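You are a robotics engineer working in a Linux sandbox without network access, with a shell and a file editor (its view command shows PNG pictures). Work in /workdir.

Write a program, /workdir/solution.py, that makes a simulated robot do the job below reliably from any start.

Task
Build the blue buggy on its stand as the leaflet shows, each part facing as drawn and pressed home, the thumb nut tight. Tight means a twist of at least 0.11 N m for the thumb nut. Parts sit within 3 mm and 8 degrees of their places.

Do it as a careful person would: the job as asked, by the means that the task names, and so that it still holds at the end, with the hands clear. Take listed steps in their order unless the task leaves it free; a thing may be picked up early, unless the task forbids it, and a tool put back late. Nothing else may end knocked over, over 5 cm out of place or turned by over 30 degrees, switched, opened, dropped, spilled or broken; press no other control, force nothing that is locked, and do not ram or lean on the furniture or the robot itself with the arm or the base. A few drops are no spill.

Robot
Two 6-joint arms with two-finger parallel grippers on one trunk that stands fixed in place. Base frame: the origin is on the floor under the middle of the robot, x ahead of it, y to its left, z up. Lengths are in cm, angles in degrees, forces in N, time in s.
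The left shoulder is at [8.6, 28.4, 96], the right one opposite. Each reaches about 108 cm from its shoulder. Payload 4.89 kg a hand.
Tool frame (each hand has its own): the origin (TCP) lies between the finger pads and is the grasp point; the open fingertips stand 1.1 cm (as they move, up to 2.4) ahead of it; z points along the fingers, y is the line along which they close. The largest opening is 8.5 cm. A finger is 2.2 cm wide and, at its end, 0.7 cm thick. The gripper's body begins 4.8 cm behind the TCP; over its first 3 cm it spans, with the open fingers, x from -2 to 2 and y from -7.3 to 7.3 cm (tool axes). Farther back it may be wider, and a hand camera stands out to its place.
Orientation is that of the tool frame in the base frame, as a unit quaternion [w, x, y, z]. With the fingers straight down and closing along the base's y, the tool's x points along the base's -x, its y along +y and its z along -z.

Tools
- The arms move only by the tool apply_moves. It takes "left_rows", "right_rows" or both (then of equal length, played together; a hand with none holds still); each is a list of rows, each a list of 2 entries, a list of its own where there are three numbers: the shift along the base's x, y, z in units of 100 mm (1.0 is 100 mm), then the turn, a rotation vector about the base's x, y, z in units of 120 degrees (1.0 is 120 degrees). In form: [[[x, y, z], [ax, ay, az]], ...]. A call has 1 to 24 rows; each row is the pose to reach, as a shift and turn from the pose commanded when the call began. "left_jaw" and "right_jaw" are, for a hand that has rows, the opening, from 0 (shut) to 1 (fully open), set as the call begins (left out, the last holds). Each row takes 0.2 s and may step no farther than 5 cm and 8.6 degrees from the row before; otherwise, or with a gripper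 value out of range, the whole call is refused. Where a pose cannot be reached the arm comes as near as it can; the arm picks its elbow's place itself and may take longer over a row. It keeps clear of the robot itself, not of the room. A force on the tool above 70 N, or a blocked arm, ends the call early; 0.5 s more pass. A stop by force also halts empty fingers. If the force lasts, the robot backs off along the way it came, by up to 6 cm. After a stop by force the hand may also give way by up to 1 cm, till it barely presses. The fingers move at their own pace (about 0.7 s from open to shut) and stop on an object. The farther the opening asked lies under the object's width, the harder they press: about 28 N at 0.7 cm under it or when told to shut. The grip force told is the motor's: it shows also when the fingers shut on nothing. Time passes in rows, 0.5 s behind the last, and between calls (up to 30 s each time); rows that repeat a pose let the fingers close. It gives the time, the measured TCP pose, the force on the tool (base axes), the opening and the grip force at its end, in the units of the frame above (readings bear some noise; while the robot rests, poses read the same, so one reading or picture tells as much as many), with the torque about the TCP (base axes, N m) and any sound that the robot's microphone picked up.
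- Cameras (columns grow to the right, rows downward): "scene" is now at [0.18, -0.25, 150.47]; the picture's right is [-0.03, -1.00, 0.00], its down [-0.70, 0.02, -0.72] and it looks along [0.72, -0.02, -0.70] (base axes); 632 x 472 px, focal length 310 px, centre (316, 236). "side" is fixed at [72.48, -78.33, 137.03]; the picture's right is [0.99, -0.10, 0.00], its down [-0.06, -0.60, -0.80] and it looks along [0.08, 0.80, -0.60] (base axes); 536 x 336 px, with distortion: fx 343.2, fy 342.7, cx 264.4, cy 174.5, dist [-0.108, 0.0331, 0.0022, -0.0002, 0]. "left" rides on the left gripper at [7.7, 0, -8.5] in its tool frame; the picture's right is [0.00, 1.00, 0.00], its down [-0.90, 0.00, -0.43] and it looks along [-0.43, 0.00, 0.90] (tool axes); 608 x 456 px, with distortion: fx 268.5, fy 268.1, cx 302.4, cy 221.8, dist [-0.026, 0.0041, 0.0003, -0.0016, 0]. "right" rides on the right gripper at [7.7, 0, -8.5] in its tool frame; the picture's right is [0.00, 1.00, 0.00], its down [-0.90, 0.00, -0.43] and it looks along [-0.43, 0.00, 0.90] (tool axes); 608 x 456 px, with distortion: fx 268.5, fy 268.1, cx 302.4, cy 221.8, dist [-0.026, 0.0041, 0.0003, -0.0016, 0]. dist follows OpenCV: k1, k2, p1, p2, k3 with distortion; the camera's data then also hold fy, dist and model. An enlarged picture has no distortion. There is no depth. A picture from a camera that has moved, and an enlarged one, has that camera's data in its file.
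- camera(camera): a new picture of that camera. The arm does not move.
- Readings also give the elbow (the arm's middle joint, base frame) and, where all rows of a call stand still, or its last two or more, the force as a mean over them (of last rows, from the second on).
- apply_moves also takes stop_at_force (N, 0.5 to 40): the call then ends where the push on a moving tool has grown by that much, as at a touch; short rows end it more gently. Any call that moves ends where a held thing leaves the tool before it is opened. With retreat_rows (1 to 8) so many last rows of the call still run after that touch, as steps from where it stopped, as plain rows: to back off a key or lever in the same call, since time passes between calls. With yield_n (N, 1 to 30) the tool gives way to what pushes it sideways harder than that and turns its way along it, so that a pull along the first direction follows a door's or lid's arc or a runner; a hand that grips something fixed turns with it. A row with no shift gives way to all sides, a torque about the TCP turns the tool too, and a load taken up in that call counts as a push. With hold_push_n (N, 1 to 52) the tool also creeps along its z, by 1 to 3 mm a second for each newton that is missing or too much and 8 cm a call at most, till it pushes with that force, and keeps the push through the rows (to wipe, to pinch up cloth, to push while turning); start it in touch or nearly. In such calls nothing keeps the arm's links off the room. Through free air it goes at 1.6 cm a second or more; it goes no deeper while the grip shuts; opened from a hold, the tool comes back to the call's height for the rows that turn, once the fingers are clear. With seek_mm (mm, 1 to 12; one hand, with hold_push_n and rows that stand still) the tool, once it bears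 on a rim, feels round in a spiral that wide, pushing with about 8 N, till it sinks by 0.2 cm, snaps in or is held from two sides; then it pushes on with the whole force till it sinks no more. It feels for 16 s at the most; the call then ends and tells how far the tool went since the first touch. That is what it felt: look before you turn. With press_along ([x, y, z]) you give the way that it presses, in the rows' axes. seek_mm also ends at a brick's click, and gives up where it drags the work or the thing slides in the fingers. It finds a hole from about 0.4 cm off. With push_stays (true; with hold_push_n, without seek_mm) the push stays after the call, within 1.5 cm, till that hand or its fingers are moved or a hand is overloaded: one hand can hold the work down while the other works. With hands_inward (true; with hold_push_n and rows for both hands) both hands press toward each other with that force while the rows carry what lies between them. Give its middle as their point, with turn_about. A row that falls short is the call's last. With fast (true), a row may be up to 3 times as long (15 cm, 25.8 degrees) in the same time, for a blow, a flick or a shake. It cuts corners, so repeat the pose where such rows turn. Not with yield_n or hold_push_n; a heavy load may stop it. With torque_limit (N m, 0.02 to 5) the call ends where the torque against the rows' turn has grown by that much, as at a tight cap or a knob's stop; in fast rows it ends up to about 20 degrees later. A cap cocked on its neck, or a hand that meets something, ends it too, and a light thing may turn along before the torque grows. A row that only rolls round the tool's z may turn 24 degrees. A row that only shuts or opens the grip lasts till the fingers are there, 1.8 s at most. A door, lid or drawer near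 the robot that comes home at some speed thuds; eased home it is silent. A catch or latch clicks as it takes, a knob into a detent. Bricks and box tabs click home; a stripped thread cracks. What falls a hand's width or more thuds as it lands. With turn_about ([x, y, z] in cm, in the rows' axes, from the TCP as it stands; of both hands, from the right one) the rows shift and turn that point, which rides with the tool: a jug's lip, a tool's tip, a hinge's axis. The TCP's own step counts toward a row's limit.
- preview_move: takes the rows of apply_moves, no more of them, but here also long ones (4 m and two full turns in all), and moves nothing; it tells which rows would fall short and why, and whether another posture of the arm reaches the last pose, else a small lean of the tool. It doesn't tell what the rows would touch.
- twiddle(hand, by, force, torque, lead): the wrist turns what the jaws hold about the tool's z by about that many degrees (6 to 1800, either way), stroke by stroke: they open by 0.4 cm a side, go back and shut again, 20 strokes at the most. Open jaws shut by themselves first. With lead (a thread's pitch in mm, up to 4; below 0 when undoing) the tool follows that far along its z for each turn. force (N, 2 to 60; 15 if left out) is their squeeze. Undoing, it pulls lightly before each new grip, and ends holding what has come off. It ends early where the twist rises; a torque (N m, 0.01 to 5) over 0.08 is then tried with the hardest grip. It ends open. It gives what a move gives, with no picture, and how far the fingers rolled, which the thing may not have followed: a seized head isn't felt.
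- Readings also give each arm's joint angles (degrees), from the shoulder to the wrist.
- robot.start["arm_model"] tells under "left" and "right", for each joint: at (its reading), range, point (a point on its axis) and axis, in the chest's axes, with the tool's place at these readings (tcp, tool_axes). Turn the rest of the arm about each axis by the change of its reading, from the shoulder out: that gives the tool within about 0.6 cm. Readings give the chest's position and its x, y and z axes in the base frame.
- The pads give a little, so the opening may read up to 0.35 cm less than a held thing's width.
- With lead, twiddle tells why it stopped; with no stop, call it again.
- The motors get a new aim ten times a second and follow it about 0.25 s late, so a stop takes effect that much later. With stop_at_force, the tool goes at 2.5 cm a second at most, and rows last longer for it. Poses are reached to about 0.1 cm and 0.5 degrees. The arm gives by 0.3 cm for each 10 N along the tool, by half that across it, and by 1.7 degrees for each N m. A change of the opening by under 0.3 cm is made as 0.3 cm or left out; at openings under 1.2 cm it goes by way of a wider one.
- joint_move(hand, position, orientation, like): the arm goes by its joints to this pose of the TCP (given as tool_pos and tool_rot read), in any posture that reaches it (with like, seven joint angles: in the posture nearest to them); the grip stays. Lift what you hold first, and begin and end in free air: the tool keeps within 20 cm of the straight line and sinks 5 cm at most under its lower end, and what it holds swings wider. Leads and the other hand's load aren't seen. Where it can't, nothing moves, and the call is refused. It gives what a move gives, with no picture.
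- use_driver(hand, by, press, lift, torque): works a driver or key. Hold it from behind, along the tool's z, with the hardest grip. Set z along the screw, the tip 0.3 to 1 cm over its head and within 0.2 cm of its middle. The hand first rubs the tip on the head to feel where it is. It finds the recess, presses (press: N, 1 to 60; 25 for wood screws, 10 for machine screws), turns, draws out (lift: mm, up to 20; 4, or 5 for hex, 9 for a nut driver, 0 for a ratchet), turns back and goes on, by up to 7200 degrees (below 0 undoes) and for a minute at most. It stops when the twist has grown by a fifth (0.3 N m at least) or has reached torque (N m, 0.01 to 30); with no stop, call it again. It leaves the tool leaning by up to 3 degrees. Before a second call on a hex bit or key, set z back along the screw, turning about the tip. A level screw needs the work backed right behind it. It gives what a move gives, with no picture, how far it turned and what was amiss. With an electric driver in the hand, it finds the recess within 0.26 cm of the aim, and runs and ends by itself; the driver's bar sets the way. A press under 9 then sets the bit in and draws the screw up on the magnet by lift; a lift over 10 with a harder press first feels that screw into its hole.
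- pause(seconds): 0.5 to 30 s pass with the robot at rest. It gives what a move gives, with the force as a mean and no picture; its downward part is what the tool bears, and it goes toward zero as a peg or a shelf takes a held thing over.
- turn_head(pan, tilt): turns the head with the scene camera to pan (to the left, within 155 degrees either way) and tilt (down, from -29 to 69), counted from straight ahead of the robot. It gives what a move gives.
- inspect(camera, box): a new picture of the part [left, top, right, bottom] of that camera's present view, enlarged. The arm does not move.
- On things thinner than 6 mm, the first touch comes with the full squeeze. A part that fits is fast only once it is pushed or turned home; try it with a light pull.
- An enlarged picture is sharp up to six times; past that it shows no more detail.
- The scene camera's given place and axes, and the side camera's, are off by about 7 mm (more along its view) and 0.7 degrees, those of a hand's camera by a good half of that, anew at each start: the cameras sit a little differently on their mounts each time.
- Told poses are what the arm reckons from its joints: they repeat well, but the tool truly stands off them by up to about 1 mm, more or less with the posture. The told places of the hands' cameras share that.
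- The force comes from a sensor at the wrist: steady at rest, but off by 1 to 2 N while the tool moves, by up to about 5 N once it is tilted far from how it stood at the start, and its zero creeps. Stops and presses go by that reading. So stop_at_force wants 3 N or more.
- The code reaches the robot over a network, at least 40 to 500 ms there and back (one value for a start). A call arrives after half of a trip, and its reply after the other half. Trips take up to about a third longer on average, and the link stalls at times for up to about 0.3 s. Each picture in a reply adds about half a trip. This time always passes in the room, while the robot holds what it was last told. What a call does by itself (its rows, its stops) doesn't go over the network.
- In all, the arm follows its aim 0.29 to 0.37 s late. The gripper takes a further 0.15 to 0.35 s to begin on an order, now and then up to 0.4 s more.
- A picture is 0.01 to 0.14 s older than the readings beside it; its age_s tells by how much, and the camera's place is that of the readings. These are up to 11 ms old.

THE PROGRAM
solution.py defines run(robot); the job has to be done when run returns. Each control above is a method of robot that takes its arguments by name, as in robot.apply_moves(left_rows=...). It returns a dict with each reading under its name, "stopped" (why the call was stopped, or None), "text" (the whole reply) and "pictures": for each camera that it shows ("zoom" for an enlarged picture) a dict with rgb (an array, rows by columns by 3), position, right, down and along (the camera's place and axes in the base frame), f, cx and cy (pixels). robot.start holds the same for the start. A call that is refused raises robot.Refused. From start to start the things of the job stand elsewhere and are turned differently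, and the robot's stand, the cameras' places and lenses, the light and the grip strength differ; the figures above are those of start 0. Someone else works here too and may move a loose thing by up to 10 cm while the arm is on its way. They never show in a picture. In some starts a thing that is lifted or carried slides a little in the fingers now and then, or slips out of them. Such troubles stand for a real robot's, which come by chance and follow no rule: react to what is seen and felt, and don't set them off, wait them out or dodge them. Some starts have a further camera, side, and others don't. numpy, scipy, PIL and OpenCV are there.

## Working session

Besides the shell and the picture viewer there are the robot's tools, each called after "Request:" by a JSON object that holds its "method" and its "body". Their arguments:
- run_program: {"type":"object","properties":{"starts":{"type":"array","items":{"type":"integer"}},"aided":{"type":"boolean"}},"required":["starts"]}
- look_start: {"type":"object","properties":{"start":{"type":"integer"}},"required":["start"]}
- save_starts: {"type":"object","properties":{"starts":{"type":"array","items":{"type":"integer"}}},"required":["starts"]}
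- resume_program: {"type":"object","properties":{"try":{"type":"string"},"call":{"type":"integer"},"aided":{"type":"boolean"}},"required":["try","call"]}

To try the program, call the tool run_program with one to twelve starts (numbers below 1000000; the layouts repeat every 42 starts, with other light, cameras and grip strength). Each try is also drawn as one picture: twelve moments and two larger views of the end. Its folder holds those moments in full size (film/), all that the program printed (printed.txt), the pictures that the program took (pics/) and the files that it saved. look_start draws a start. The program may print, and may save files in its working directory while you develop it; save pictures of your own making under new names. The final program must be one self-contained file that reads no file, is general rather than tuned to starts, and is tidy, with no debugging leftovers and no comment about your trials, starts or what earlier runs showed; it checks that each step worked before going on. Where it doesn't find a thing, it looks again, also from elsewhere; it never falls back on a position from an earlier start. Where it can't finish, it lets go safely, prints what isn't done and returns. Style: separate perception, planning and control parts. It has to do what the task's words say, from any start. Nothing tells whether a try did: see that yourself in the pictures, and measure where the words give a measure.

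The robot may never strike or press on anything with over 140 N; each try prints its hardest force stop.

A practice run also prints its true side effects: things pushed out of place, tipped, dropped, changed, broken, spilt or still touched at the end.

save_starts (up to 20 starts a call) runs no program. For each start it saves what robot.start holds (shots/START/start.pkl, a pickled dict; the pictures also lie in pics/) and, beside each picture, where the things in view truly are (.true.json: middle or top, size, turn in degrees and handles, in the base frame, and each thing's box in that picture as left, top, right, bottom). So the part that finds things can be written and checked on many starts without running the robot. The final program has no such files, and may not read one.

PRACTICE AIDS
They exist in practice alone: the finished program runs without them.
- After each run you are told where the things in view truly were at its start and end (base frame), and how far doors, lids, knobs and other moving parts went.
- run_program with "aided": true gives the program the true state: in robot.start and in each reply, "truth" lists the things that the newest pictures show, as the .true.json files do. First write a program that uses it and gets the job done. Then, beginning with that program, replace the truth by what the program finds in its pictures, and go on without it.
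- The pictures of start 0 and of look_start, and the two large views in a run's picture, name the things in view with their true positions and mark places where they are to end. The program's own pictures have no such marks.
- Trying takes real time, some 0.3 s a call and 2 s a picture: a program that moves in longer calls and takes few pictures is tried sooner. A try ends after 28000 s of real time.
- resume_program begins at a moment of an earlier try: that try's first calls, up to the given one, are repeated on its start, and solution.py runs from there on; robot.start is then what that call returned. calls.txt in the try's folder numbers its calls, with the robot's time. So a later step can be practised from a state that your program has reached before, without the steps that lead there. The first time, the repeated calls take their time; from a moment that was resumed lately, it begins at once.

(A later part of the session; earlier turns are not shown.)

```bash
cd /workdir && cat src/10_kit.py
```

```text
# ======================================================================================
# The kit: what its parts look like, how they can be held, and where they belong
# ======================================================================================
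# Each part is drawn as it sits on the buggy: x to the rear, y to the robot's left, z up.

# Hue, chroma and log brightness against the bare table, and the spread of each.
PAINT_COLOURS = {
    'table': (0, 0.0, -0.08, 0.012, 0.012, 0.2),
    'card': (53, 0.153, -0.32, 0.017, 0.011, 0.3),
    'pink': (20, 0.135, -0.3, 0.025, 0.018, 0.45),
    'black': (0, 0.0, -1.2, 0.04, 0.03, 0.35),
    'white': (48, 0.02, 0.36, 0.02, 0.013, 0.18),
    'silver': (60, 0.03, -0.3, 0.3, 0.3, 3.0),
    'red': (30, 0.47, -0.6, 0.11, 0.025, 0.38),
    'orange': (49, 0.35, -0.45, 0.045, 0.018, 0.45),
    'yellow': (70, 0.34, -0.35, 0.05, 0.025, 0.45),
    'gold': (62, 0.27, -0.6, 0.09, 0.03, 0.4),
    'green': (166, 0.19, -0.65, 0.08, 0.028, 0.3),
    'teal': (-149, 0.2, -0.45, 0.06, 0.018, 0.33),
    'blue': (-114, 0.25, -0.4, 0.06, 0.025, 0.3),
}
PAINTS = list(PAINT_COLOURS)
SIDES = {'right': -1, 'left': 1}
BOTH = (-1, 1)
STAND_HEIGHT = 4.7
CARD_THICKNESS = 0.6


def pin_row(x, count, zs):
    return [box(about(x, 0.032), about(0.254 * (k - (count - 1) / 2), 0.032), zs, 'gold')
            for k in range(count)]


def pole_marks(x, y, arm, stroke, face):
    """A minus at y and a plus opposite it."""
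    return [solid for s in BOTH for solid in (
        box(about(x, stroke), about(s * y, arm), decal(face), 'white'),
        box((x + s * stroke, x + s * arm), about(-y, stroke), decal(face), 'white'))]


def chassis_solids():
    plate = [(x, s * y, z) for x, y in ((-10, 3.8), (-9.3, 5), (10, 5)) for s in BOTH
             for z in (0, -0.3)]
    solids = [Solid(np.array(plate, float), 'blue')]
    for s in BOTH:
        solids += walls((-0.585, 6.385), (s * 2.525, s * 4.978), (0, 0.68), 0.23, 'black')
        solids += walls(about(-8.5, 0.565), about(s * 3.8, 0.565), (0, 1), 0.24, 'black')
        for centre in ((-4.6, s * 2.45), (-2.8, s * 2.45)):
            solids += [disc(2, centre, 0.3, (0, 0.8), 'white', 16),
                       lathe(2, centre, [(0.145, 0.8), (0.145, 1.13), (0.07, 1.3)], 'white', 16)]
    return solids + walls(about(8.3, 1.223), about(0, 3.078), (0, 1.18), 0.23, 'black') + [
        box(about(8.3, 1.11), (-3.1, -2.88), (0, 1.21), 'red'),
        box(about(-8.5, 0.155), about(0, 0.54), (0, 0.85), 'black'),
        box(about(0.5, 0.155), about(0, 0.795), (0.3, 1.14), 'black'),
        box(about(0.5, 0.45), about(0, 0.99), (0, 0.3), 'black'),
        box(about(3.9, 0.49), about(0, 0.49), (0, 2.88), 'black'),
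        lathe(2, (3.9, 0), [(0.25, 2.88), (0.25, 3.84), (0.15, 4)], 'silver', 16),
        box((-4.19, -3.21), (3.17, 4.64), decal(0), 'white'),
        *[box(about(8.3, 0.35), about(y, 0.2), decal(0), 'gold') for y in (-0.8, 0, 0.8)],
        *pole_marks(8.3, 3.8, 0.37, 0.1, 0)]


def stand_solids():
    solids = [box((-9.5, 10.9), about(0, 6.2), (-STAND_HEIGHT, -4), 'black'),
              box((-9.2, -7.4), about(0, 1.5), (-4, -0.3), 'card'),
              box((10.06, 10.7), about(0, 3), (-4, 0.3), 'card')]
    for x, s in itertools.product((-4.3, 9.1), BOTH):
        solids += [box(about(x, 0.8), (s * 3, s * 5.8), (-4, -0.3), 'card'),
                   box(about(x, 0.8), (s * 5.07, s * 5.8), (-0.3, 0.3), 'card')]
    return solids


def card_solids(side):
    def block(x, y, half_x, half_y, top):
        return box(about(x, half_x), about(y, half_y), (CARD_THICKNESS, top), 'pink')

    solids = [box((-11.5, 11.5), (-10, 10), (0, CARD_THICKNESS), 'card'),
              block(-8.2, -side * 6.8, 0.69, 0.69, 1.7),
              *walls((3.35, 10.45), (side * 3.98, side * 6.52), (CARD_THICKNESS, 1.05), 0.25, 'pink'),
              *walls((4.6, 9.4), (-side * 2.98, -side * 6.02), (CARD_THICKNESS, 1.15), 0.35, 'pink')]
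    if side < 0:
        return solids + [block(-0.8, -5.2, 2.15, 2.28, 1.7), block(-8.2, -6.4, 0.5, 1.1, 1.7)]
    return solids + [block(-0.8, 5, 1.6, 2.27, 1.7), block(-1.3, -4.5, 0.4, 1.9, 2.2),
                     block(-0.6, -4.5, 0.3, 0.88, 1.7), block(-8.2, 0.5, 1.48, 0.48, 1.38),
                     block(-8.2, 6.5, 1.48, 0.48, 1.38)]


def motor_solids():
    """The right motor, about its shaft; turned over, it is the left one."""
    return [box((-2.61, 1.09), about(0, 0.95), about(0, 1.1), 'yellow', 0.14),
            box((-4.81, -2.61), about(0, 0.745), about(0, 1.015), 'silver', 0.5),
            box((-5.03, -2.61), about(0, 0.82), about(0, 0.29), 'white', 0.05),
            box((-5.31, -4.82), about(0, 0.753), about(0, 1.005), 'black', 0.2),
            lathe(1, (0, 0), [(0.268, -0.95), (0.268, -2.12), (0.158, -2.257)], 'white', 16)]


def clamp_solids():
    return [solid for s in BOTH for solid in (
        box(about(0, 1), (s * 0.545, s * 4.7), about(0, 0.395), 'white'),
        box((s * 0.545, s), about(0, 0.545), about(0, 0.395), 'white'))]


def nut_solids():
    return [disc(2, (0, 0), 1.18, (-0.5, 0.5), 'red', 24), disc(2, (0, 0), 0.69, (-1, -0.5), 'red'),
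            disc(2, (0, 0), 0.27, decal(0.5), 'black', 16),
            disc(2, (0, 0), 0.27, decal(-1, -1), 'black', 16)]


def wheel_solids():
    """The right wheel, with its spokes toward -y."""
    lip = [(2.08, 0.66), (2.793, 0.66), (2.793, 0.78), (2.58, 1.08), (2.08, 1.08)]
    lip = lathe(1, (0, 0), lip, 'black', 32).corners.reshape(5, 32, 3)
    return [lathe(1, (0, 0), [(2.58, -1.08), (2.795, -0.78), (2.795, 0.68)], 'black', 32),
            disc(1, (0, 0), 2.125, decal(-1.08, -1), 'yellow', 32),
            disc(1, (0, 0), 1.85, decal(-1.085, -1), 'gold', 32),
            disc(1, (0, 0), 2.13, (0.58, 0.945), 'yellow', 32),
            disc(1, (0, 0), 0.595, (0.945, 1.095), 'yellow', 16),
            disc(1, (0, 0), 0.27, decal(1.095), 'gold', 12),
            *[Solid(lip[:, [k - 1, k]].reshape(-1, 3), 'black') for k in range(32)]]


def controller_solids():
    return [box(about(0, 2.105), about(0, 2.805), (-0.16, 0), 'green'),
            box(about(-1.905, 0.14), about(0, 1.58), (0, 0.9), 'black'),
            box(about(1.905, 0.14), about(0, 2.08), (0, 0.9), 'black'),
            box(about(0, 0.485), (1.63, 3), (0, 0.67), 'silver'),
            box(about(0, 0.31), (-1.68, 0.875), (0, 0.58), 'black'),
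            disc(2, (1.06, 1), 0.22, (0, 0.54), 'black', 12),
            *[disc(2, centre, 0.16, decal(0), 'black', 12)
              for centre in grid((-0.9, 0.9), (-2.45, 2.45))]]


def shield_solids():
    solids = [box(about(0, 2.1), about(0, 2.6), (-0.16, 0), 'red'),
              box(about(0, 1.095), (-0.42, 1.62), (0, 1.085), 'black'),
              box(about(0, 1.25), (-2.37, -1.73), (0, 0.69), 'blue'),
              box(about(0, 1.25), (-2.37, -1.84), (0.69, 0.98), 'blue'),
              *[disc(2, (x, -1.07), 0.22, (0, 0.705), 'black', 12) for x in BOTH]]
    for x, pins in ((-1.905, 12), (1.905, 16)):
        solids += [box(about(x, 0.125), about(0, 0.127 * pins), (-0.41, -0.16), 'black'),
                   box(about(x, 0.032), about(0, 0.127 * pins - 0.095), (-1.01, -0.41), 'gold')]
    return solids


def battery_solids():
    return [box(about(0, 0.952), about(0, 2.785), about(0, 1.39), 'orange', 0.2),
            box(about(0, 0.96), (-2.81, -2.5), (0.13, 1.41), 'red', 0.12),
            *[box(decal(s * 0.952, s), about(0, 2.205), about(0, 0.805), 'white') for s in BOTH],
            *[box(about(0, 0.35), about(y, 0.2), decal(-1.39, -1), 'gold') for y in (-0.8, 0, 0.8)],
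            *pole_marks(0, 2, 0.29, 0.085, 1.39)]


def receiver_solids():
    return [box(about(0, 0.69), about(0, 1.29), about(0, 0.745), 'black', 0.08),
            box(about(0, 0.12), about(0, 0.765), (-1, -0.745), 'black'),
            box(about(0, 0.555), (-1.1, 0.665), decal(0.745), 'white'),
            box(about(0, 0.555), (0.665, 1.1), decal(0.745), 'orange'),
            *pin_row(0, 6, (-1.6, -1))]


def sensor_solids():
    solids = [box(about(0, 0.08), about(0, 2.25), about(0, 1.045), 'teal'),
              box((0.08, 0.275), about(0, 1.7), about(0, 0.695), 'black'),
              box(about(0, 0.125), about(0, 0.505), (-1.3, -1.045), 'black'),
              *pin_row(0, 4, (-1.9, -1.3))]
    for centre in ((-1.3, 0), (1.3, 0)):
        solids += [disc(0, centre, 0.795, (-1.19, -0.08), 'silver'),
                   disc(0, centre, 0.645, decal(-1.19, -1), 'black')]
    return solids


def lamp_solids():
    return [lathe(0, (0, 0), [(0.795, -0.7), (0.8, 0.3), (0.6, 0.9)], 'white'),
            lathe(0, (0, 0), [(0.67, -0.7), (0.5, -0.83)], 'yellow'),
            box(about(0.095, 0.545), about(0, 0.54), (-1.25, -0.76), 'white', 0.03),
            box(about(0.095, 0.293), about(0, 0.293), (-2.05, -1.25), 'white')]


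@dataclass
class Pinch:
    """Two faces for the pads: those of a block that lie across one of its axes."""
    axis: int
    spans: tuple
    cost: float = 0.0


@dataclass(eq=False)
class Kind:
    """A sort of part.

    It is told from afar by its key paint. It lies still with one of its rests turned upward.
    It may turn about its axle, or by one of its turns, and look and fit the same.
    Turned by one of its lookalikes, it differs only in the print on its top.
    A finger presses it home at its press points.
    """
    shape: Shape
    key_paint: str
    pinches: list
    rests: list
    press_points: list
    axle: np.ndarray = None
    turns: tuple = (np.eye(3),)
    lookalikes: tuple = ()

    def twins(self, where, step=20):
        """The poses that are as good as this one; about an axle, the first has its x level."""
        if self.axle is None:
            return where @ pose(rot=np.array(self.turns))
        level = np.cross(self.axle, where[2, :3])
        first = swing(self.axle, X, level if norm(level) > 0.1 else where[1, :3])
        return where @ pose(rot=turn(self.axle, first + np.arange(0, 360, step)))

    def nearest_twin(self, where, goal):
        """The twin of a pose that is least turned from the goal."""
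        return max(self.twins(where, 1), key=lambda twin: np.sum(twin[:3, :3] * goal[:3, :3]))


MOTOR = Kind(
    Shape(motor_solids()), 'yellow',
    [Pinch(1, ((-2.5, -0.6), about(0, 0.95), about(0, 0.95))),
     Pinch(2, ((-2.5, -0.3), about(0, 0.8), about(0, 1.1)), 1),
     Pinch(0, ((-5.31, 1.09), about(0, 0.55), about(0, 0.8)), 3)],
    [Z, -Z, -Y], [(-1.7, 0, 0)])
CLAMP = Kind(
    Shape(clamp_solids()), 'white',
    [Pinch(0, (about(0, 1), about(0, 1.1), about(0, 0.35))),
     Pinch(2, (about(0, 0.95), (1, 3.2), about(0, 0.395)), 3)],
    [Z], [(0, -2.6, 0), (0, 2.6, 0)], turns=(np.eye(3), turn(X, 180), turn(Y, 180), turn(Z, 180)))
NUT = Kind(
    Shape(nut_solids()), 'red',
    [Pinch(0, (about(0, 1.19), (0, 0), about(0, 0.45)))],
    [Z, -Z, Y, unit((0, 1, 1))], [], axle=Z)
WHEEL = Kind(
    Shape(wheel_solids(), 0.13), 'yellow',
    [Pinch(0, (about(0, 2.8), about(0, 0.75), (0, 0))),
     Pinch(1, (about(0, 1), about(0, 1.08), (1.2, 2.4)), 4)],
    [-Y, Y], [(0, 0, 0)], axle=Y)
CONTROLLER = Kind(
    Shape(controller_solids()), 'green',
    [Pinch(0, (about(0, 2.105), about(0, 1.1), (-0.16, 0))),
     Pinch(1, (about(0, 0.48), (-2.805, 3), (-0.16, 0.1)), 3)],
    [Z], [(0, -0.9, 0), (0, 2.2, 0)])
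SHIELD = Kind(
    Shape(shield_solids()), 'red',
    [Pinch(0, (about(0, 2.1), about(0, 1.1), (-0.16, 0)), 1),
     Pinch(1, (about(0, 1.1), about(0, 2.6), (-0.16, 0)), 1),
     Pinch(0, (about(0, 1.095), (-0.4, 1.6), (0.15, 1.05)), 1),
     Pinch(1, (about(0, 1), (-2.37, 1.62), (0.15, 0.95)))],
    [Z], [(0, 0.3, 0)])
BATTERY = Kind(
    Shape(battery_solids()), 'orange',
    [Pinch(0, (about(0, 0.952), about(0, 1.1), about(0, 1.2))),
     Pinch(1, (about(0, 0.75), about(0, 2.8), about(0, 1.2)), 0.5),
     Pinch(2, (about(0, 0.75), about(0, 1.1), about(0, 1.39)))],
    [Z, X, -X, -Z], [(0, 0, 0)])
RECEIVER = Kind(
    Shape(receiver_solids(), 0.08), 'black',
    [Pinch(0, (about(0, 0.69), about(0, 1.2), about(0, 0.67))),
     Pinch(1, (about(0, 0.6), about(0, 1.29), about(0, 0.67))),
     Pinch(2, ((0, 0), about(0, 0.63), (-1.6, 0.745)), 4)],
    [X, -X, Y, -Y, -Z], [(0, 0, 0)], lookalikes=(turn(Z, 180),))
SENSOR = Kind(
    Shape(sensor_solids(), 0.08), 'teal',
    [Pinch(1, (about(0, 0.08), about(0, 2.25), about(0, 1))),
     Pinch(0, ((-1.19, 0.275), about(0, 1), about(0, 0.6)), 0.5),
     Pinch(2, ((0, 0), about(0, 0.38), (-1.9, 1.045)), 6)],
    [X, -X], [(0, 0, 0)])
LAMP = Kind(
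    Shape(lamp_solids(), 0.08), 'white',
    [Pinch(0, ((-0.83, 0.9), about(0, 0.4), about(0, 0.4))),
     Pinch(1, ((-0.65, 0.3), about(0, 0.8), (0, 0)), 1),
     Pinch(2, ((-0.2, 0.3), (0, 0), (-2.05, 0.8)), 3)],
    [Y, -Y, -X, X], [(0.1, 0, 0)])

CHASSIS = Shape(chassis_solids(), 0.12)
STAND = Shape(stand_solids(), 0.4)
CARDS = {side: Shape(card_solids(sign), 0.3) for side, sign in SIDES.items()}


@dataclass(eq=False)
class Slot:
    """A place on the chassis, and the part for it.

    The part goes in along the way, for the depth, under the push (N), or is screwed on with a
    lead (mm). It comes with the card on one side, in a holder at a known pose on it, or loose.
    """
    name: str
    kind: Kind
    place: np.ndarray
    depth: float
    push: float
    side: str
    holder: np.ndarray = None
    way: np.ndarray = field(default_factory=lambda: -Z)
    lead: float = 0.0

    @property
    def sideways(self):
        return self.way[2] == 0


OVER = turn(X, 180)
SLOTS = [
    Slot('right motor', MOTOR, pose((5.01, -3.75, 1.1)), 0.68, 12, 'right', pose((9, -5.25, 1.7))),
    Slot('left motor', MOTOR, pose((5.01, 3.75, 1.1), OVER), 0.68, 12, 'left',
         pose((9, 5.25, 1.7), OVER)),
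    Slot('motor clamp', CLAMP, pose((3.9, 0, 2.6)), 1.8, 8, 'left', pose((-8.2, 3.5, 1.8))),
    Slot('thumb nut', NUT, pose((3.9, 0, 4)), 1.0, 6, 'right', lead=0.8),
    Slot('right wheel', WHEEL, pose((5.01, -6.2, 1.1)), 0.95, 25, 'right', pose((7, 4.5, 3.4)), Y),
    Slot('left wheel', WHEEL, pose((5.01, 6.2, 1.1), OVER), 0.95, 25, 'left',
         pose((7, -4.5, 3.4), OVER), -Y),
    Slot('controller', CONTROLLER, pose((-3.7, 0, 0.96)), 0.5, 25, 'left', pose((-0.8, 5, 1.86))),
    Slot('driver shield', SHIELD, pose((-3.7, 0, 2.25)), 0.6, 25, 'right'),
    Slot('battery pack', BATTERY, pose((8.3, 0, 1.4)), 1.2, 25, 'right'),
    Slot('receiver', RECEIVER, pose((0.5, 0, 2.14)), 0.6, 22, 'right'),
    Slot('distance sensor', SENSOR, pose((-8.5, 0, 2.15)), 0.6, 22, 'left'),
    Slot('right lamp', LAMP, pose((-8.595, -3.8, 2.25)), 0.8, 18, 'right'),
    Slot('left lamp', LAMP, pose((-8.595, 3.8, 2.25)), 0.8, 18, 'left'),
]


# The gripper, in the tool frame.
FULL_OPENING = 8.5
PAD_HALF_WIDTH, PAD_LENGTH = 1.1, 3.75
WRIST_RADIUS = 6.0
DOWN = np.diag([-1.0, 1.0, -1.0])


def fingertip(gap):
    """How far the fingertips stand ahead of the tool's centre at this opening."""
    return np.sqrt(5.75 ** 2 - (gap / 2 - 0.55) ** 2) - 3.3


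def finger_solids(gap, sweep=0.0):
    """The pads and their backings, with the room that they sweep in opening a little."""
    tip, inner, outer = fingertip(gap), gap / 2, gap / 2 + sweep
    outline = [(0.8, tip), (1.02, tip - 0.08), (1.1, tip - 0.3), (1.1, tip - PAD_LENGTH)]
    return [solid for s in BOTH for solid in (
        Solid(np.array([(t * x, s * y, z) for x, z in outline for t in BOTH
                        for y in (inner, outer + 0.75)]), 'black'),
        box(about(0, 0.8), (s * (inner + 0.7), s * (outer + 1.35)), (tip - PAD_LENGTH, tip - 0.5),
            'black'))]


def hand_solids(gap):
    """The linkage, the body with its fittings, and the camera."""
    tip, half = fingertip(gap), gap / 2
    linkage = [(1.35, half + 0.05, tip - 3.75), (1.35, half + 1.4, tip - 3.5),
               (1.2, half + 3.1, tip - 4.3), (1.2, 6.3 + 0.25 * half, -7.2 - 0.5 * half),
               (1.95, half * 0.7 + 1.6, tip - 6), (1.95, 4, -10), (1.95, 0.6, -7)]
    return [Solid(np.array([(t * x, s * y, z) for x, y, z in linkage for t in BOTH]), 'black')
            for s in BOTH] + [
        box(about(0, 1.95), about(0, 4.2), (-10.5, -4.8), 'black'),
        disc(2, (0, 0), 4, (-21, -10.2), 'black', 12),
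        box((-5.4, -3), about(0, 1.6), (-12.3, -8.8), 'black'),
        box((-4.7, -3), about(0, 0.7), (-18.5, -17.1), 'black'),
        box((3.5, 9.7), about(0, 1.55), (-12.4, -8.7), 'black')]


@lru_cache(64)
def gripper_shape(gap):
    """What a hand's own camera sees of it."""
    return Shape(finger_solids(gap) + hand_solids(gap)[:3], 1.0)
```

```bash
cd /workdir && cat src/52_build.py src/40_control.py
```

```text
class Builder:
    """Puts the parts on, one after the other, and checks each of them."""

    ATTEMPTS = 6
    CLEARANCE = 3.5
    NUT_TORQUE = 0.17

    def __init__(self, robot):
        link, self.world = Link(robot), World()
        self.arms = Arms(link, self.world)
        self.scout = Scout(link, self.world, self.arms)
        self.planner = GraspPlanner(self.world, {s: h.arm for s, h in self.arms.hands.items()})

    def install(self, part):
        for _ in range(self.ATTEMPTS):
            try:
                self._advance(part)
            except Setback as setback:
                print(f'{part.slot.name}: {setback}')
                self.let_go()
                part.doubtful = True
            if part.fitted:
                return
        raise Setback(f"the {part.slot.name} couldn't be put on")

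    def _advance(self, part):
        """Takes the part one stage on: to a rest on the table, or into its slot."""
        if part.doubtful:
            self.scout.locate(part)
            part.doubtful = False
        hand, hold = self._pick(part)
        place = self.planner.place(hand.side, part, hold)
        if place is None:
            raise Setback('it sits badly in the fingers')
        into_slot, where = place
        if into_slot:
            self._insert(hand, part, inverse(self.world.chassis.pose) @ where)
            self._check(hand, part)
        else:
            self._lay_down(hand, where)

    def _pick(self, part):
        pick = self.planner.pick(part)
        if pick is None:
            raise Setback("the fingers can't get at it")
        hand, part.pose = self.arms.hands[pick.side], pick.twin
        tool = part.pose @ pick.hold.poses
        out = way_out(tool)
        self.arms.travel(hand, shifted(tool, self.CLEARANCE * out), pick.opening)
        view = hand.look(part.middle, part.shape.radius + 1.5)
        fit = judge([view], part.shape, part.pose, 0.3, belief(part.pose, 0.1, 2),
                    self.world.things(part))
        if not fit.good:
            raise Setback("it isn't where it was")
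        part.pose, tool = fit.pose, fit.pose @ pick.hold.poses
        self.planner.failures.append(tool)
        hand.glide(shifted(tool, 2.4 * out))
        if hand.feel(tool) > 0.2:
            raise Setback('the fingers met something on their way down')
        hand.set_gap(0)
        if not -0.45 < hand.gap - pick.hold.widths < 0.25:
            hand.set_gap(pick.opening)
            raise Setback('the fingers shut on something of another width')
        hand.load, hand.grip, hand.taken_from = part, inverse(pick.hold.poses), tool
        hand.glide(shifted(tool, self.CLEARANCE * out))
        self._see_load(hand, hand.look(apply(hand.pose @ hand.grip, part.shape.middle),
                                       part.shape.radius + 1))
        self.planner.failures.pop()
        return hand, Holds(inverse(hand.grip)[None], *np.c_[[pick.hold.widths, pick.hold.costs]])

    def _see_load(self, hand, view):
        """Measures how the part sits in the fingers."""
        part = hand.load
        fit = find_in_hand(view, part, hand.pose, hand.grip, self.world.things(part))
        if not fit.good or hand.gap < 0.5:
            raise Setback("it doesn't show in the fingers")
        hand.grip, part.pose = inverse(hand.pose) @ fit.pose, fit.pose

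    def _release(self, hand):
        part, hand.load = hand.load, None
        part.pose = hand.pose @ hand.grip
        hand.set_gap(hand.gap + 2 * SWEEP + 0.2)
        hand.glide(shifted(hand.pose, self.CLEARANCE * way_out(hand.pose)))

    def _lay_down(self, hand, where):
        part = hand.load
        self.arms.travel(hand, shifted(where, 2 * Z) @ inverse(hand.grip))
        self._see_load(hand, hand.look(apply(hand.pose @ hand.grip, part.shape.middle),
                                       part.shape.radius + 1))
        hand.glide(shifted(where, Z) @ inverse(hand.grip))
        hand.feel(where @ inverse(hand.grip), 3, 0.15)
        self._release(hand)
        part.doubtful = True

    def _sight(self, hand, place):
        """Measures the held part and the chassis in one picture of both."""
        part, world = hand.load, self.world
        view = hand.look(apply(world.chassis.pose @ place, part.shape.middle), part.shape.radius + 3.5)
        self._see_load(hand, view)
        chassis = judge([view], CHASSIS, world.chassis.pose, 0.3,
                        belief(world.chassis.pose, 0.15, 0.3), world.things(world.chassis), 1200)
        if chassis.edges < 0.4:
            world.chassis.doubtful = True
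            raise Setback("the chassis isn't where it was")
        return chassis.pose

    def _back_up(self, hand, part):
        """Sets the other hand's fingertips against the far end of the axle that takes a push."""
        way, hub = self.world.way_in(part), self.world.goal(part)[:3, 3]
        on_axle = [p for p in self.world.parts if p.fitted and p.kind in (MOTOR, WHEEL)]
        far = max(on_axle, key=lambda p: (p.pose[:3, 3] - hub) @ way)
        helper = self.arms.other(hand)
        plan = self.planner.touch(far, np.zeros(3), -way, [helper.side])
        if plan is None:
            raise Setback("the other hand can't back it up")
        self.arms.join(helper, shifted(plan[1], 1.5 * way), 0)
        helper.feel(shifted(plan[1], -0.1 * way), 3, 0.1)
        helper.retreat = 2 * way

    def _insert(self, hand, part, place):
        slot, world = part.slot, self.world
        way, hover = world.way_in(part), slot.depth + 0.8

        def tool_at(chassis, short):
            return shifted(chassis @ place, -way * short) @ inverse(hand.grip)

        self.arms.travel(hand, tool_at(world.chassis.pose, hover))
        if slot.sideways:
            self._back_up(hand, part)
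        for attempt in range(4):
            chassis = self._sight(hand, place)
            if apart(hand.pose, tool_at(chassis, hover))[0] > 0.3:
                hand.glide(tool_at(chassis, hover))
                chassis = self._sight(hand, place)
            hand.settle(tool_at(chassis, slot.depth + 0.25))
            home = tool_at(chassis, 0)
            at_mouth = hand.feel(home, 4, 0.12) > slot.depth - 0.3
            if at_mouth or not slot.lead:
                hand.push(way, slot.push, seek=2 + attempt if at_mouth else None)
            short = (home - hand.pose)[:3, 3] @ way
            if slot.sideways and short < 0:
                world.move_chassis(shifted(world.chassis.pose, -short * way))
            if slot.lead:
                return self._tighten(hand, part)
            self._see_load(hand, hand.look(apply(world.chassis.pose @ place, part.shape.middle),
                                           part.shape.radius + 1))
            entered = misfit(part, chassis, part.pose)[0] < slot.depth - 0.25
            if entered or hand.feel(shifted(hand.pose, -0.8 * way), 4, 0.15) > 0.3:
                return self._release(hand)
        self.planner.failures.append(hand.pose)
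        raise Setback("it doesn't go in")

    def _tighten(self, hand, part):
        hand.load = None
        for _ in range(6):
            reply = hand.screw(1800, part.slot.lead, self.NUT_TORQUE)
            if reply['stopped']:
                break
        part.pose = self.world.goal(part)
        hand.glide(shifted(hand.pose, self.CLEARANCE * Z))

    def _check(self, hand, part):
        world = self.world
        for attempt in range(3):
            self._withdraw()
            views = self.scout.look_round(hand, part, 2, 23, part.shape.radius + 3.5)
            chassis = judge(views, CHASSIS, world.chassis.pose, 0.3,
                            belief(world.chassis.pose, 0.5, 2), world.things(world.chassis), 1200)
            fit = judge(views, part.shape, part.pose, 0.3, belief(part.pose, 0.5, 10), world.things(part))
            part.pose = fit.pose
            if apart(chassis.pose, world.chassis.pose)[0] > 0.15:
                world.move_chassis(levelled(shifted(chassis.pose, Z * (world.chassis.pose - chassis.pose)[2, 3])))
            short, aside, degrees = misfit(part, chassis.pose, fit.pose)
            print(part.slot.name, 'check', short, aside, degrees, fit.edges, fit.paint)
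            if not fit.good or aside > 0.3 or short > part.slot.depth:
                raise Setback("it isn't in its place")
            if short < 0.3 and degrees < 5:
                part.fitted = True
                return
            self._press(part)
        raise Setback("it doesn't go home")

    def _press(self, part):
        way = self.world.way_in(part)
        sides = [part.slot.side] if part.slot.sideways else list(SIDES)
        for point in part.kind.press_points:
            plan = self.planner.touch(part, np.array(point), way, sides)
            if plan is not None:
                hand, tool = self.arms.hands[plan[0]], plan[1]
                self.arms.travel(hand, shifted(tool, -1.2 * way), 0)
                if part.slot.sideways:
                    self._back_up(hand, part)
                hand.feel(shifted(tool, -0.2 * way))
                hand.push(way, 35)
                hand.glide(shifted(tool, -1.2 * way))

    def _withdraw(self):
        """Takes a backing hand off the buggy."""
        for hand in self.arms.hands.values():
            if hand.retreat is not None:
                retreat, hand.retreat = hand.retreat, None
                hand.glide(shifted(hand.pose, retreat))
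                self.arms.park(hand)

    def let_go(self):
        """Empties the hands, laying down what they hold, and lifts them clear."""
        self._withdraw()
        for hand in self.arms.hands.values():
            if hand.load and hand.gap > 0.5:
                self.arms.travel(hand, shifted(hand.taken_from, self.CLEARANCE * way_out(hand.taken_from)))
                hand.feel(hand.taken_from, 3)
                self._release(hand)
            hand.load = None


def misfit(part, chassis, where):
    """How far a part stands short of its place, how far aside, and by what angle it's turned."""
    place = part.slot.place
    local = part.kind.nearest_twin(inverse(chassis) @ where, place)
    offset = apply(place, part.shape.middle) - apply(local, part.shape.middle)
    return offset @ part.slot.way, norm(np.cross(offset, part.slot.way)), apart(local, place)[1]


def run(robot):
    builder = Builder(robot)
    try:
        builder.scout.survey()
        for part in builder.world.parts:
            builder.install(part)
    except Setback as setback:
        print(f'Stopped: {setback}')
    builder.arms.park_both()


# ======================================================================================
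# Control
# ======================================================================================

class Setback(Exception):
    """A step didn't go as planned."""


class Link:
    """The robot's controls, and its newest readings."""

    def __init__(self, robot):
        self.robot, self.readings = robot, dict(robot.start)

    def call(self, control, **arguments):
        try:
            reply = getattr(self.robot, control)(**arguments)
        except self.robot.Refused as refusal:
            raise Setback(f'{control} was refused: {refusal}') from refusal
        self.readings.update(reply)
        return reply

    def enlarge(self, name, box):
        return self.call('inspect', camera=name, box=box)['pictures']['zoom']


class Head:
    """The scene camera."""

    def __init__(self, link):
        self.link, self.camera = link, Camera(link.readings['pictures']['scene'])
        self.told = None

    def face(self, pan, tilt):
        """Turns the head and takes in all that it sees."""
        self.link.call('turn_head', pan=pan, tilt=tilt)
        view = View(self.link.call('camera', camera='scene')['pictures']['scene'], self.camera)
        self.told = view.told
        return view

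    def look(self, point, half):
        box = self.camera.box_around(self.told, point, half)
        return View(self.link.enlarge('scene', box), self.camera)


class Hand:
    """One arm with its gripper and camera."""

    def __init__(self, link, side):
        start = link.readings
        chest = pose(start['chest position'], squared(start['chest axes']))
        self.link, self.side = link, side
        self.arm = Kinematics(start['arm_model'][side], chest)
        self.camera = Camera(start['pictures'][side])
        self.pose = self._told_pose()
        self.mount = inverse(self.pose) @ told_pose(start['pictures'][side])
        self.parking = pose((52, 48 * SIDES[side], 106), DOWN)
        self.load = self.grip = self.taken_from = self.retreat = None

    def _told_pose(self):
        w, *vector = self.link.readings[f'{self.side}_tool_rot']
        return pose(self.link.readings[f'{self.side}_tool_pos'],
                    Rotation.from_quat([*vector, w]).as_matrix())

    @property
    def gap(self):
        return float(np.clip(self.link.readings[f'{self.side}_finger_gap'], 0, FULL_OPENING))

    def _act(self, control, **arguments):
        reply = self.link.call(control, **arguments)
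        self.pose = self._told_pose()
        return reply

    def _play(self, poses, gap=None, **options):
        twists = [twist_between(self.pose, p) for p in poses]
        options[f'{self.side}_rows'] = [[list(t[:3] / 10), list(np.degrees(t[3:]) / 120)]
                                        for t in twists]
        if gap is not None:
            options[f'{self.side}_jaw'] = float(min(gap / FULL_OPENING, 1))
        return self._act('apply_moves', **options)

    def follow(self, path, gap=None):
        """Moves through free air."""
        while path:
            count = sum(1 for _ in itertools.takewhile(lambda p: apart(self.pose, p)[1] < 90, path[:24]))
            reply = self._play(path[:count], gap)
            distance, degrees = apart(self.pose, path[count - 1])
            if reply['stopped'] or distance > 0.7 or degrees > 2:
                raise Setback(f'the {self.side} arm fell short ({reply["stopped"]})')
            path, gap = path[count:], None

    def glide(self, goal):
        self.follow(straight_path(self.pose, goal, 0.8))

    def settle(self, goal):
        """Glides to a pose, and corrects what the arm misses it by."""
        self.glide(goal)
        for _ in range(2):
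            if apart(self.pose, goal)[0] > 0.05:
                self._play([goal])

    def feel(self, goal, force=5, step=0.4):
        """Moves slowly, till it meets something; gives the distance that is left."""
        path = straight_path(self.pose, goal, step)
        while path:
            if self._play(path[:24], stop_at_force=force)['stopped']:
                break
            path = path[24:]
        return apart(self.pose, goal)[0]

    def set_gap(self, gap):
        self._play([self.pose], gap)

    def push(self, way, force, seek=None):
        """Presses along a way; with seek (mm), it first feels round for an opening."""
        options = {'seek_mm': seek} if seek else {}
        return self._play([self.pose] * (2 if seek else 12), hold_push_n=force,
                          press_along=list(way), **options)

    def screw(self, degrees, lead, torque):
        return self._act('twiddle', hand=self.side, by=degrees, force=20, torque=torque, lead=lead)

    def look(self, point, half):
        box = self.camera.box_around(self.pose @ self.mount, point, half)
        view = View(self.link.enlarge(self.side, box), self.camera)
        self.pose = view.told @ inverse(self.mount)
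        view.blockers.append((gripper_shape(round(self.gap, 1)), self.pose))
        return view

    def outline(self, gap):
        """Points on the hand, at its present opening and at another, and on its load."""
        points = [all_gripper_points(self.gap), all_gripper_points(self.gap if gap is None else gap)]
        if self.load:
            points.append(apply(self.grip, self.load.shape.skin_points[:300]))
        return np.concatenate(points)


class Arms:
    """Moves the two hands about, one at a time, with the other one parked."""

    def __init__(self, link, world):
        self.world = world
        self.hands = {side: Hand(link, side) for side in SIDES}

    def park(self, hand):
        if apart(hand.pose, hand.parking)[0] < 1:
            return
        if self.world.edge is None:
            hand.follow(thinned(hand.arm, next(crossings(hand.arm, hand.pose, hand.parking))))
        else:
            self.join(hand, hand.parking, None if hand.load else FULL_OPENING)

    def park_both(self):
        for hand in self.hands.values():
            self.park(hand)

    def other(self, hand):
        return next(other for other in self.hands.values() if other is not hand)

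    def travel(self, hand, goal, gap=None):
        self.park(self.other(hand))
        self.join(hand, goal, gap)

    def join(self, hand, goal, gap=None):
        """Moves a hand on its own side of the buggy, leaving the other one where it is."""
        legs = plan_route(hand.arm, Relief(self.world, hand.load), hand.pose, goal, hand.outline(gap))
        if legs is None:
            raise Setback(f'the {hand.side} arm has no way to go')
        lift, crossing, descent = legs
        hand.follow(lift)
        hand.follow(crossing, gap)
        if gap is not None and abs(hand.gap - gap) > 0.35:
            hand.set_gap(gap)
        hand.follow(descent)
```

```bash
cd /workdir && cat src/20_views.py src/24_world.py
```

```text
# ======================================================================================
# Perception
# ======================================================================================

def told_pose(picture):
    return pose(picture['position'], squared([picture[k] for k in ('right', 'down', 'along')]))


def in_sight(points, eye, things):
    """Which points none of the things hides from the eye."""
    seen = np.ones(len(points), bool)
    rays = unit(points - eye)
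    for shape, where in things:
        near = norm(np.cross(rays, apply(where, shape.middle) - eye)) < shape.radius
        near = np.flatnonzero(near & seen)
        if len(near):
            back = inverse(where)
            seen[near] = ~shape.hides(apply(back, points[near]), apply(back, eye))
    return seen


class Camera:
    """A camera's lens, and what is learnt about it: its error on its mount, its colour cast."""

    def __init__(self, picture):
        self.focal, self.centre = picture['f'], np.array([picture['cx'], picture['cy']])
        self.size = np.array(picture['rgb'].shape[1::-1])
        self.error = np.eye(4)
        self.white = None

    def box_around(self, told, point, half):
        """The part of the picture that reaches half a width to either side of a point."""
        local = apply(inverse(told @ self.error), point)
        depth = max(local[2], 1)
        reach = np.minimum(half * self.focal / depth * np.array([1, 0.75]), self.size / 2 - 1)
        middle = np.clip(local[:2] / depth * self.focal + self.centre, reach, self.size - reach)
        return [int(edge) for edge in (*(middle - reach), *(middle + reach))]


class View:
    """An enlarged picture, with the things that may stand between it and what it shows."""

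    def __init__(self, picture, camera, blockers=()):
        self.camera, self.blockers = camera, list(blockers)
        self.rgb = np.asarray(picture['rgb'], np.float32)
        self.focal, self.centre = picture['f'], np.array([picture['cx'], picture['cy']]) - 0.5
        self.told = told_pose(picture)
        self.size = np.array(self.rgb.shape[1::-1])

    @property
    def pose(self):
        return self.told @ self.camera.error

    @property
    def eye(self):
        return self.pose[:3, 3]

    def project(self, points):
        local = apply(inverse(self.pose), points)
        return local[..., :2] / np.maximum(local[..., 2:], 0.1) * self.focal + self.centre

    def on_level(self, pixels, height):
        """Where the rays through some pixels meet a level plane."""
        flat = (np.asarray(pixels, float) - self.centre) / self.focal
        rays = np.concatenate([flat, np.ones_like(flat[..., :1])], -1) @ self.pose[:3, :3].T
        return self.eye + rays * (height - self.eye[2]) / np.minimum(rays[..., 2:], -1e-3)

    def scale(self, point):
        """Pixels to the cm at a point."""
        return self.focal / max((point - self.eye) @ self.pose[:3, 2], 0.1)

    def shows(self, points, others=()):
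        """Which points lie in the picture with no blocker or other thing before them."""
        pixels = self.project(points)
        seen = np.all((pixels > 3) & (pixels < self.size - 4), axis=1)
        seen[seen] = in_sight(points[seen], self.eye, [*self.blockers, *others])
        return seen

    def sample(self, pixels, image=None):
        pixels = pixels.astype(np.float32)
        return cv2.remap(self.rgb if image is None else image, pixels[..., 0], pixels[..., 1],
                         cv2.INTER_LINEAR, borderMode=cv2.BORDER_REPLICATE)


@dataclass
class EdgeHits:
    """Model edges in one view, and the steps in colour found on either side of them."""
    index: np.ndarray
    normals: np.ndarray
    levers: np.ndarray
    weights: np.ndarray
    offsets: np.ndarray
    strengths: np.ndarray
    pixel: float

    def match(self, twist, spread):
        """Each edge's likeliest offset after the twist, and how far to trust it."""
        moved = self.levers @ twist
        spread = max(spread, 0.8 * self.pixel)
        odds = self.strengths * np.exp(-0.5 * ((self.offsets - moved[:, None]) / spread) ** 2)
        best = odds.argmax(1)[:, None]
        odds, offsets = (np.take_along_axis(v, best, 1)[:, 0] for v in (odds, self.offsets))
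        return offsets, self.weights * odds


def find_edges(view, shape, where, reach, others=(), most=400):
    """Looks for steps in colour within reach of the shape's edges."""
    index, points, normals, weights = shape.contour(apply(inverse(where), view.eye), most)
    points, normals = apply(where, points), normals @ where[:3, :3].T
    seen = view.shows(points, others) & view.shows(points + 0.06 * normals, others)
    index, points, normals, weights = index[seen], points[seen], normals[seen], weights[seen]
    levers = np.c_[normals, np.cross(points - where[:3, 3], normals)]
    pixel = 1 / view.scale(apply(where, shape.middle))
    if not len(points):
        return EdgeHits(index, normals, levers, weights, np.zeros((0, 1)), np.zeros((0, 1)), pixel)
    step = max(0.75 * pixel, reach / 22)
    offsets = np.arange(-int(reach / step) - 4, int(reach / step) + 5) * step
    at = view.project(points)
    across = (view.project(points + 0.01 * normals) - at) / 0.01
    along = unit(across) @ [[0, 1], [-1, 0]] * 1.5
    lines = at[:, None] + offsets[None, :, None] * across[:, None]
    colours = sum(view.sample(lines + k * along[:, None]) for k in (-1, 0, 1)) / 3
    fine = ndimage.gaussian_filter1d(colours, 1.1, axis=1, order=1, mode='nearest')
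    level = ndimage.gaussian_filter1d(colours.mean(2), 3, axis=1, mode='nearest')
    slope = norm(fine)
    left, middle, right = slope[:, :-2], slope[:, 1:-1], slope[:, 2:]
    peak = (middle > left) & (middle >= right)
    between = 0.5 * (left - right) / np.minimum(left - 2 * middle + right, -1e-6)
    contrast = np.maximum(middle - 1.2, 0) / (level[:, 1:-1] + 40)
    strengths = np.where(peak, contrast / (contrast + 0.025), 0)
    top = np.argsort(-strengths, axis=1)[:, :6]
    places = np.take_along_axis(offsets[1:-1] + step * np.clip(between, -1, 1), top, 1)
    return EdgeHits(index, normals, levers, weights, places,
                    np.take_along_axis(strengths, top, 1), pixel)


@dataclass
class Fit:
    """A pose found in pictures, how well it fits, and how sharply they fix it."""
    pose: np.ndarray
    edges: float
    information: np.ndarray
    seen: int
    paint: float = 0.0

    @property
    def score(self):
        return self.edges + self.paint

    @property
    def good(self):
        return self.edges > 0.42 and self.paint > 0.3 and self.score > 0.95


def belief(where, shift, degrees, axes=np.eye(3)):
    """A prior: the pose, known to about these shifts along and angles about some axes."""
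    spreads = np.r_[shift * np.ones(3), np.radians(degrees) * np.ones(3)]
    frame = np.kron(np.eye(2), axes) / spreads
    return where, frame @ frame.T


def levelled(where):
    return pose(where[:3, 3], shortest_turn(where[:3, 2], Z) @ where[:3, :3])


def refine(views, shape, where, spread=0.2, prior=None, others=(), most=400):
    """Fits the shape's edges to the pictures, starting from a pose about spread off.

    The prior is a pose and the information matrix of a twist away from it.
    """
    loose = np.diag([1.0] * 3 + [shape.radius ** 2] * 3)
    spreads = [s for s in (0.3, 0.18, 0.1) if s <= spread] + [0.055, 0.035]
    for wide in spreads:
        hits = [find_edges(v, shape, where, 2.5 * wide, others, most) for v in views]
        levers = np.concatenate([h.levers for h in hits])
        twist = np.zeros(6)
        for narrow in np.linspace(1, 0.6, 5) * wide:
            offsets, trust = np.concatenate([h.match(twist, narrow) for h in hits], axis=1)
            information = (levers.T * trust) @ levers / 0.15 ** 2
            matrix, vector = information + 4 * loose, levers.T @ (trust * offsets) / 0.15 ** 2
            if prior is not None:
                matrix, vector = matrix + prior[1], vector + prior[1] @ twist_between(where, prior[0])
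            twist = np.linalg.solve(matrix, vector)
        where = twisted(where, twist)
    found = sum(h.match(twist, 0.035)[1].sum() for h in hits)
    return Fit(where, found / max(sum(h.weights.sum() for h in hits), 20), information, len(levers))



@dataclass(eq=False)
class Thing:
    """Something on the table, and its pose if that is known."""
    shape: Shape
    pose: np.ndarray = None
    slot: Slot = None
    doubtful: bool = False
    fitted: bool = False

    @property
    def kind(self):
        return self.slot.kind

    @property
    def middle(self):
        return apply(self.pose, self.shape.middle)


class World:
    """What is believed about the table and the things on it."""

    USUAL_TABLE_HEIGHT = 74.0

    def __init__(self):
        self.chassis, self.stand = Thing(CHASSIS), Thing(STAND)
        self.cards = {side: Thing(shape) for side, shape in CARDS.items()}
        self.parts = [Thing(slot.kind.shape, slot=slot) for slot in SLOTS]
        self.level = self.USUAL_TABLE_HEIGHT
        self.edge = None
        self.bare_places = np.zeros((0, 2))

    def things(self, *but):
        """The shapes and poses of all that has been found."""
        return [(thing.shape, thing.pose)
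                for thing in (self.chassis, self.stand, *self.cards.values(), *self.parts)
                if thing.pose is not None and thing not in but]

    def goal(self, part):
        return self.chassis.pose @ part.slot.place

    def way_in(self, part):
        return self.chassis.pose[:3, :3] @ part.slot.way

    def set_up(self, chassis):
        """Takes the chassis, level on its stand, as the measure of the table's height."""
        self.chassis.pose = self.stand.pose = chassis
        self.level = chassis[2, 3] - STAND_HEIGHT

    def move_chassis(self, where):
        change = where @ inverse(self.chassis.pose)
        for thing in (self.chassis, self.stand, *(part for part in self.parts if part.fitted)):
            thing.pose = change @ thing.pose

    def floor_under(self, point):
        """The height of the table, card or chassis plate at a place."""
        if np.all(abs(apply(inverse(self.chassis.pose), point)[:2]) < (10, 5)):
            return self.level + STAND_HEIGHT
        on_card = any(np.all(abs(apply(inverse(card.pose), point)[:2]) < (11.5, 10))
                      for card in self.cards.values() if card.pose is not None)
        return self.level + CARD_THICKNESS * on_card

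    def within_work_area(self, points):
        across = points[..., :2] - self.chassis.pose[:2, 3]
        return (points[..., 0] > self.edge) & (across[..., 0] < 30) & (abs(across[..., 1]) < 56)


def blobs(strength, width, count):
    """The pixels where a map, blurred to this width, peaks highest."""
    smooth = cv2.GaussianBlur(strength, (0, 0), width)
    peaks = np.argwhere((smooth == ndimage.maximum_filter(smooth, int(3 * width))) & (smooth > 0.04))
    return peaks[np.argsort(-smooth[tuple(peaks.T)])[:count], ::-1]


def unexplained(view, paint, things):
    """The chance of a paint at each pixel, save where known things show that paint."""
    chance = paint_chances(view, cv2.GaussianBlur(view.rgb, (0, 0), 0.8))[..., PAINTS.index(paint)]
    chance = np.ascontiguousarray(chance)
    for shape, where in [*things, *view.blockers]:
        for solid in shape.solids:
            if paint == solid.paint or paint == 'white' and solid.paint == 'silver':
                corners = apply(where, solid.corners)
                hull = cv2.convexHull(view.project(corners).clip(-4000, 4000).astype(np.int32))
                border = 2 * (solid.rounding + 0.15) * view.scale(corners.mean(0))
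                cv2.fillConvexPoly(chance, hull, 0)
                cv2.polylines(chance, [hull], True, 0, int(np.clip(border, 1, 60)))
    return chance


def spot_chassis(view, level):
    """Places in a wide picture where a blue plate may lie."""
    places = grid(np.arange(45, 115, 1.0), np.arange(-60, 60, 1.0), [level + STAND_HEIGHT])
    pixels = view.project(places).reshape(70, 120, 2)
    blue = paint_chances(view, view.sample(pixels))[..., PAINTS.index('blue')]
    plate = cv2.blur(blue, (9, 17)) - cv2.blur(blue, (21, 31))
    return [places[row * 120 + column] for column, row in blobs(plate, 2, 4)]


def find_chassis(view, near, reach):
    """The best fit of the bare chassis with the top of its plate near a point."""
    return finder(CHASSIS).lying([view], near + Z * CHASSIS.middle[2], reach,
                                 turn(Z, np.arange(-12, 13, 2)), near[2] + np.arange(-1.3, 1), 3)


def calibrate(sightings, chassis):
    """Solves for the cameras' errors and the chassis' pose, from its fits in many views."""
    cameras = list({view.camera: None for view, _ in sightings})
    floor = np.diag([0.03 ** 2] * 3 + [0.002 ** 2] * 3)
    rows = [(view, inverse(view.pose) @ fit.pose, np.linalg.inv(np.linalg.cholesky(
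        np.linalg.inv(fit.information + 1e-3 * np.eye(6)) + floor))) for view, fit in sightings]

    def misfits(twists):
        where, *errors = twists.reshape(-1, 6)
        out = [(errors / np.array([0.5] * 3 + [0.009] * 3)).ravel()]
        for view, local, weight in rows:
            seen = view.told @ twisted(np.eye(4), errors[cameras.index(view.camera)]) @ local
            out.append(weight @ twist_between(twisted(chassis, where), seen))
        return np.concatenate(out)

    solved = least_squares(misfits, np.zeros(6 + 6 * len(cameras)), loss='soft_l1', f_scale=2)
    where, *errors = solved.x.reshape(-1, 6)
    for camera, error in zip(cameras, errors):
        camera.error = twisted(np.eye(4), error)
    return twisted(chassis, where)


def find_table_edge(view, world):
    """The x of the table's front edge: the first line across the picture before the stand."""
    x, y = world.chassis.pose[:2, 3]
    xs, ys = np.arange(x - 13, x - 23, -0.1), np.arange(y - 16, y + 16, 0.5)
    pixels = view.project(grid(ys, xs, [world.level])[:, [1, 0, 2]])
    colours = np.log(view.sample(pixels.reshape(len(ys), -1, 2)) + 10)
    steps = norm(np.median(ndimage.gaussian_filter1d(colours, 1.5, axis=1, order=1), axis=0))
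    return xs[np.argmax(steps > 0.3 * steps.max())]


def find_bare_places(views, world):
    """Places near the front edge around which the pictures show nothing but table."""
    xs, ys = world.edge + np.arange(0.6, 22, 0.25), world.chassis.pose[1, 3] + np.arange(-50, 50, 0.25)
    places, bare = grid(xs, ys, [world.level]), np.zeros((len(xs), len(ys)), bool)
    for view in views:
        colours = view.sample(view.project(places).reshape(*bare.shape, 2))
        features = colour_features(cv2.blur(colours, (3, 3)) / view.camera.white)
        plain = (norm(features[..., :2]) < 0.05) & (features[..., 2] > -0.7)
        bare |= plain & view.shows(places).reshape(bare.shape)
    roomy = ndimage.distance_transform_edt(np.pad(bare, 1))[1:-1, 1:-1] * 0.25 > 3
    return places.reshape(*bare.shape, 3)[::4, ::4, :2][roomy[::4, ::4]]


def find_card(view, side, world):
    """The best fit of the parts card that lies to one side of the chassis."""
    shape, near = CARDS[side], world.chassis.pose[:3, 3] + SIDES[side] * 21 * Y
    others = world.things(world.cards[side], *world.parts)
    return finder(shape).lying([view], np.r_[near[:2], world.level + shape.middle[2]], 9,
                               turn(Z, np.arange(-24, 25, 2)), [world.level], 3, others)


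def fit_card(views, card, world):
    """Refines a card's pose; it lies flat on the table."""
    flat = levelled(shifted(card.pose, Z * (world.level - card.pose[2, 3])))
    return judge(views, card.shape, flat, 0.3, belief(flat, (1, 1, 0.02), (0.05, 0.05, 3)),
                 world.things(card))


def overlaps(shape, where, things):
    """Whether a fair share of the shape would lie inside other things."""
    points = apply(where, 0.8 * shape.skin_points[:80] + 0.2 * shape.middle)
    return any((other.depths(apply(inverse(there), points)).max(1) > 0.05).mean() > 0.15
               for other, there in things
               if norm(apply(there, other.middle) - where[:3, 3]) < other.radius + shape.radius)


def find_loose(views, part, world):
    """Fits of a part at the places where its key paint shows and no known thing explains it."""
    others, shape, fits = world.things(part), part.shape, []
    rotations = np.concatenate([any_rotation()[::2], spins(part.kind.rests, 10)])
    for view in views:
        scale = view.scale(view.on_level(view.size / 2, world.level))
        chance = unexplained(view, part.kind.key_paint, others)
        places = view.on_level(grid(*map(np.arange, chance.shape))[:, ::-1], world.level + 1)
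        chance *= world.within_work_area(places).reshape(chance.shape)
        labels, _ = ndimage.label(chance > 0.5)
        vast = np.bincount(labels.ravel()) > 12 * (shape.radius * scale) ** 2
        chance[ndimage.binary_dilation(vast[labels] & (labels > 0), iterations=4)] = 0
        for pixel in blobs(chance, 0.3 * shape.radius * scale, 3):
            floor = world.floor_under(view.on_level(pixel, world.level + STAND_HEIGHT + 1))
            if floor < world.level + STAND_HEIGHT:
                floor = world.floor_under(view.on_level(pixel, world.level + 1))
            fits.append(finder(shape).lying([view], view.on_level(pixel, floor + 1),
                                            0.6 + 0.4 * shape.radius, rotations, [floor], 6, others))
    distinct = []
    for fit in sorted(fits, key=lambda fit: -fit.score):
        if fit.score > 0.6 and not overlaps(shape, fit.pose, others) and \
                all(apart(fit.pose, other.pose)[0] > 2.5 for other in distinct):
            distinct.append(fit)
    return distinct


def find_near(views, part, world):
    """The best fit of a part, in any posture, near where it's believed to be."""
    others, middle = world.things(part), part.middle
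    floors = sorted({world.floor_under(middle + 2 * shift) + rise
                     for shift in (X, Y, -X, -Y) for rise in (0, 0.3)})
    believed = judge(views, part.shape, part.pose, 0.3, None, others)
    searched = finder(part.shape).lying(views, middle, 1.8, any_rotation(), floors, 14, others)
    best = searched if searched.score > believed.score + 0.03 else believed
    for flip in part.kind.lookalikes:
        rival = judge(views, part.shape, best.pose @ pose(rot=flip), 0.1, None, others)
        best = rival if rival.score > best.score + 0.02 else best
    return best


def find_in_hand(view, part, tool, grip, others):
    """The fit of a held part, which the pads keep square to them but may let slide and turn."""
    def fit(where):
        prior = belief(where, (0.15, 0.1, 0.15), (2, 6, 2), tool[:3, :3])
        return judge([view], part.shape, where, 0.2, prior, others)

    best = fit(tool @ grip)
    if best.edges < 0.6 or not best.good:
        slid = fit(finder(part.shape).pinched(view, tool, tool @ grip))
        best = slid if slid.score > best.score + 0.05 else best
    return best
```

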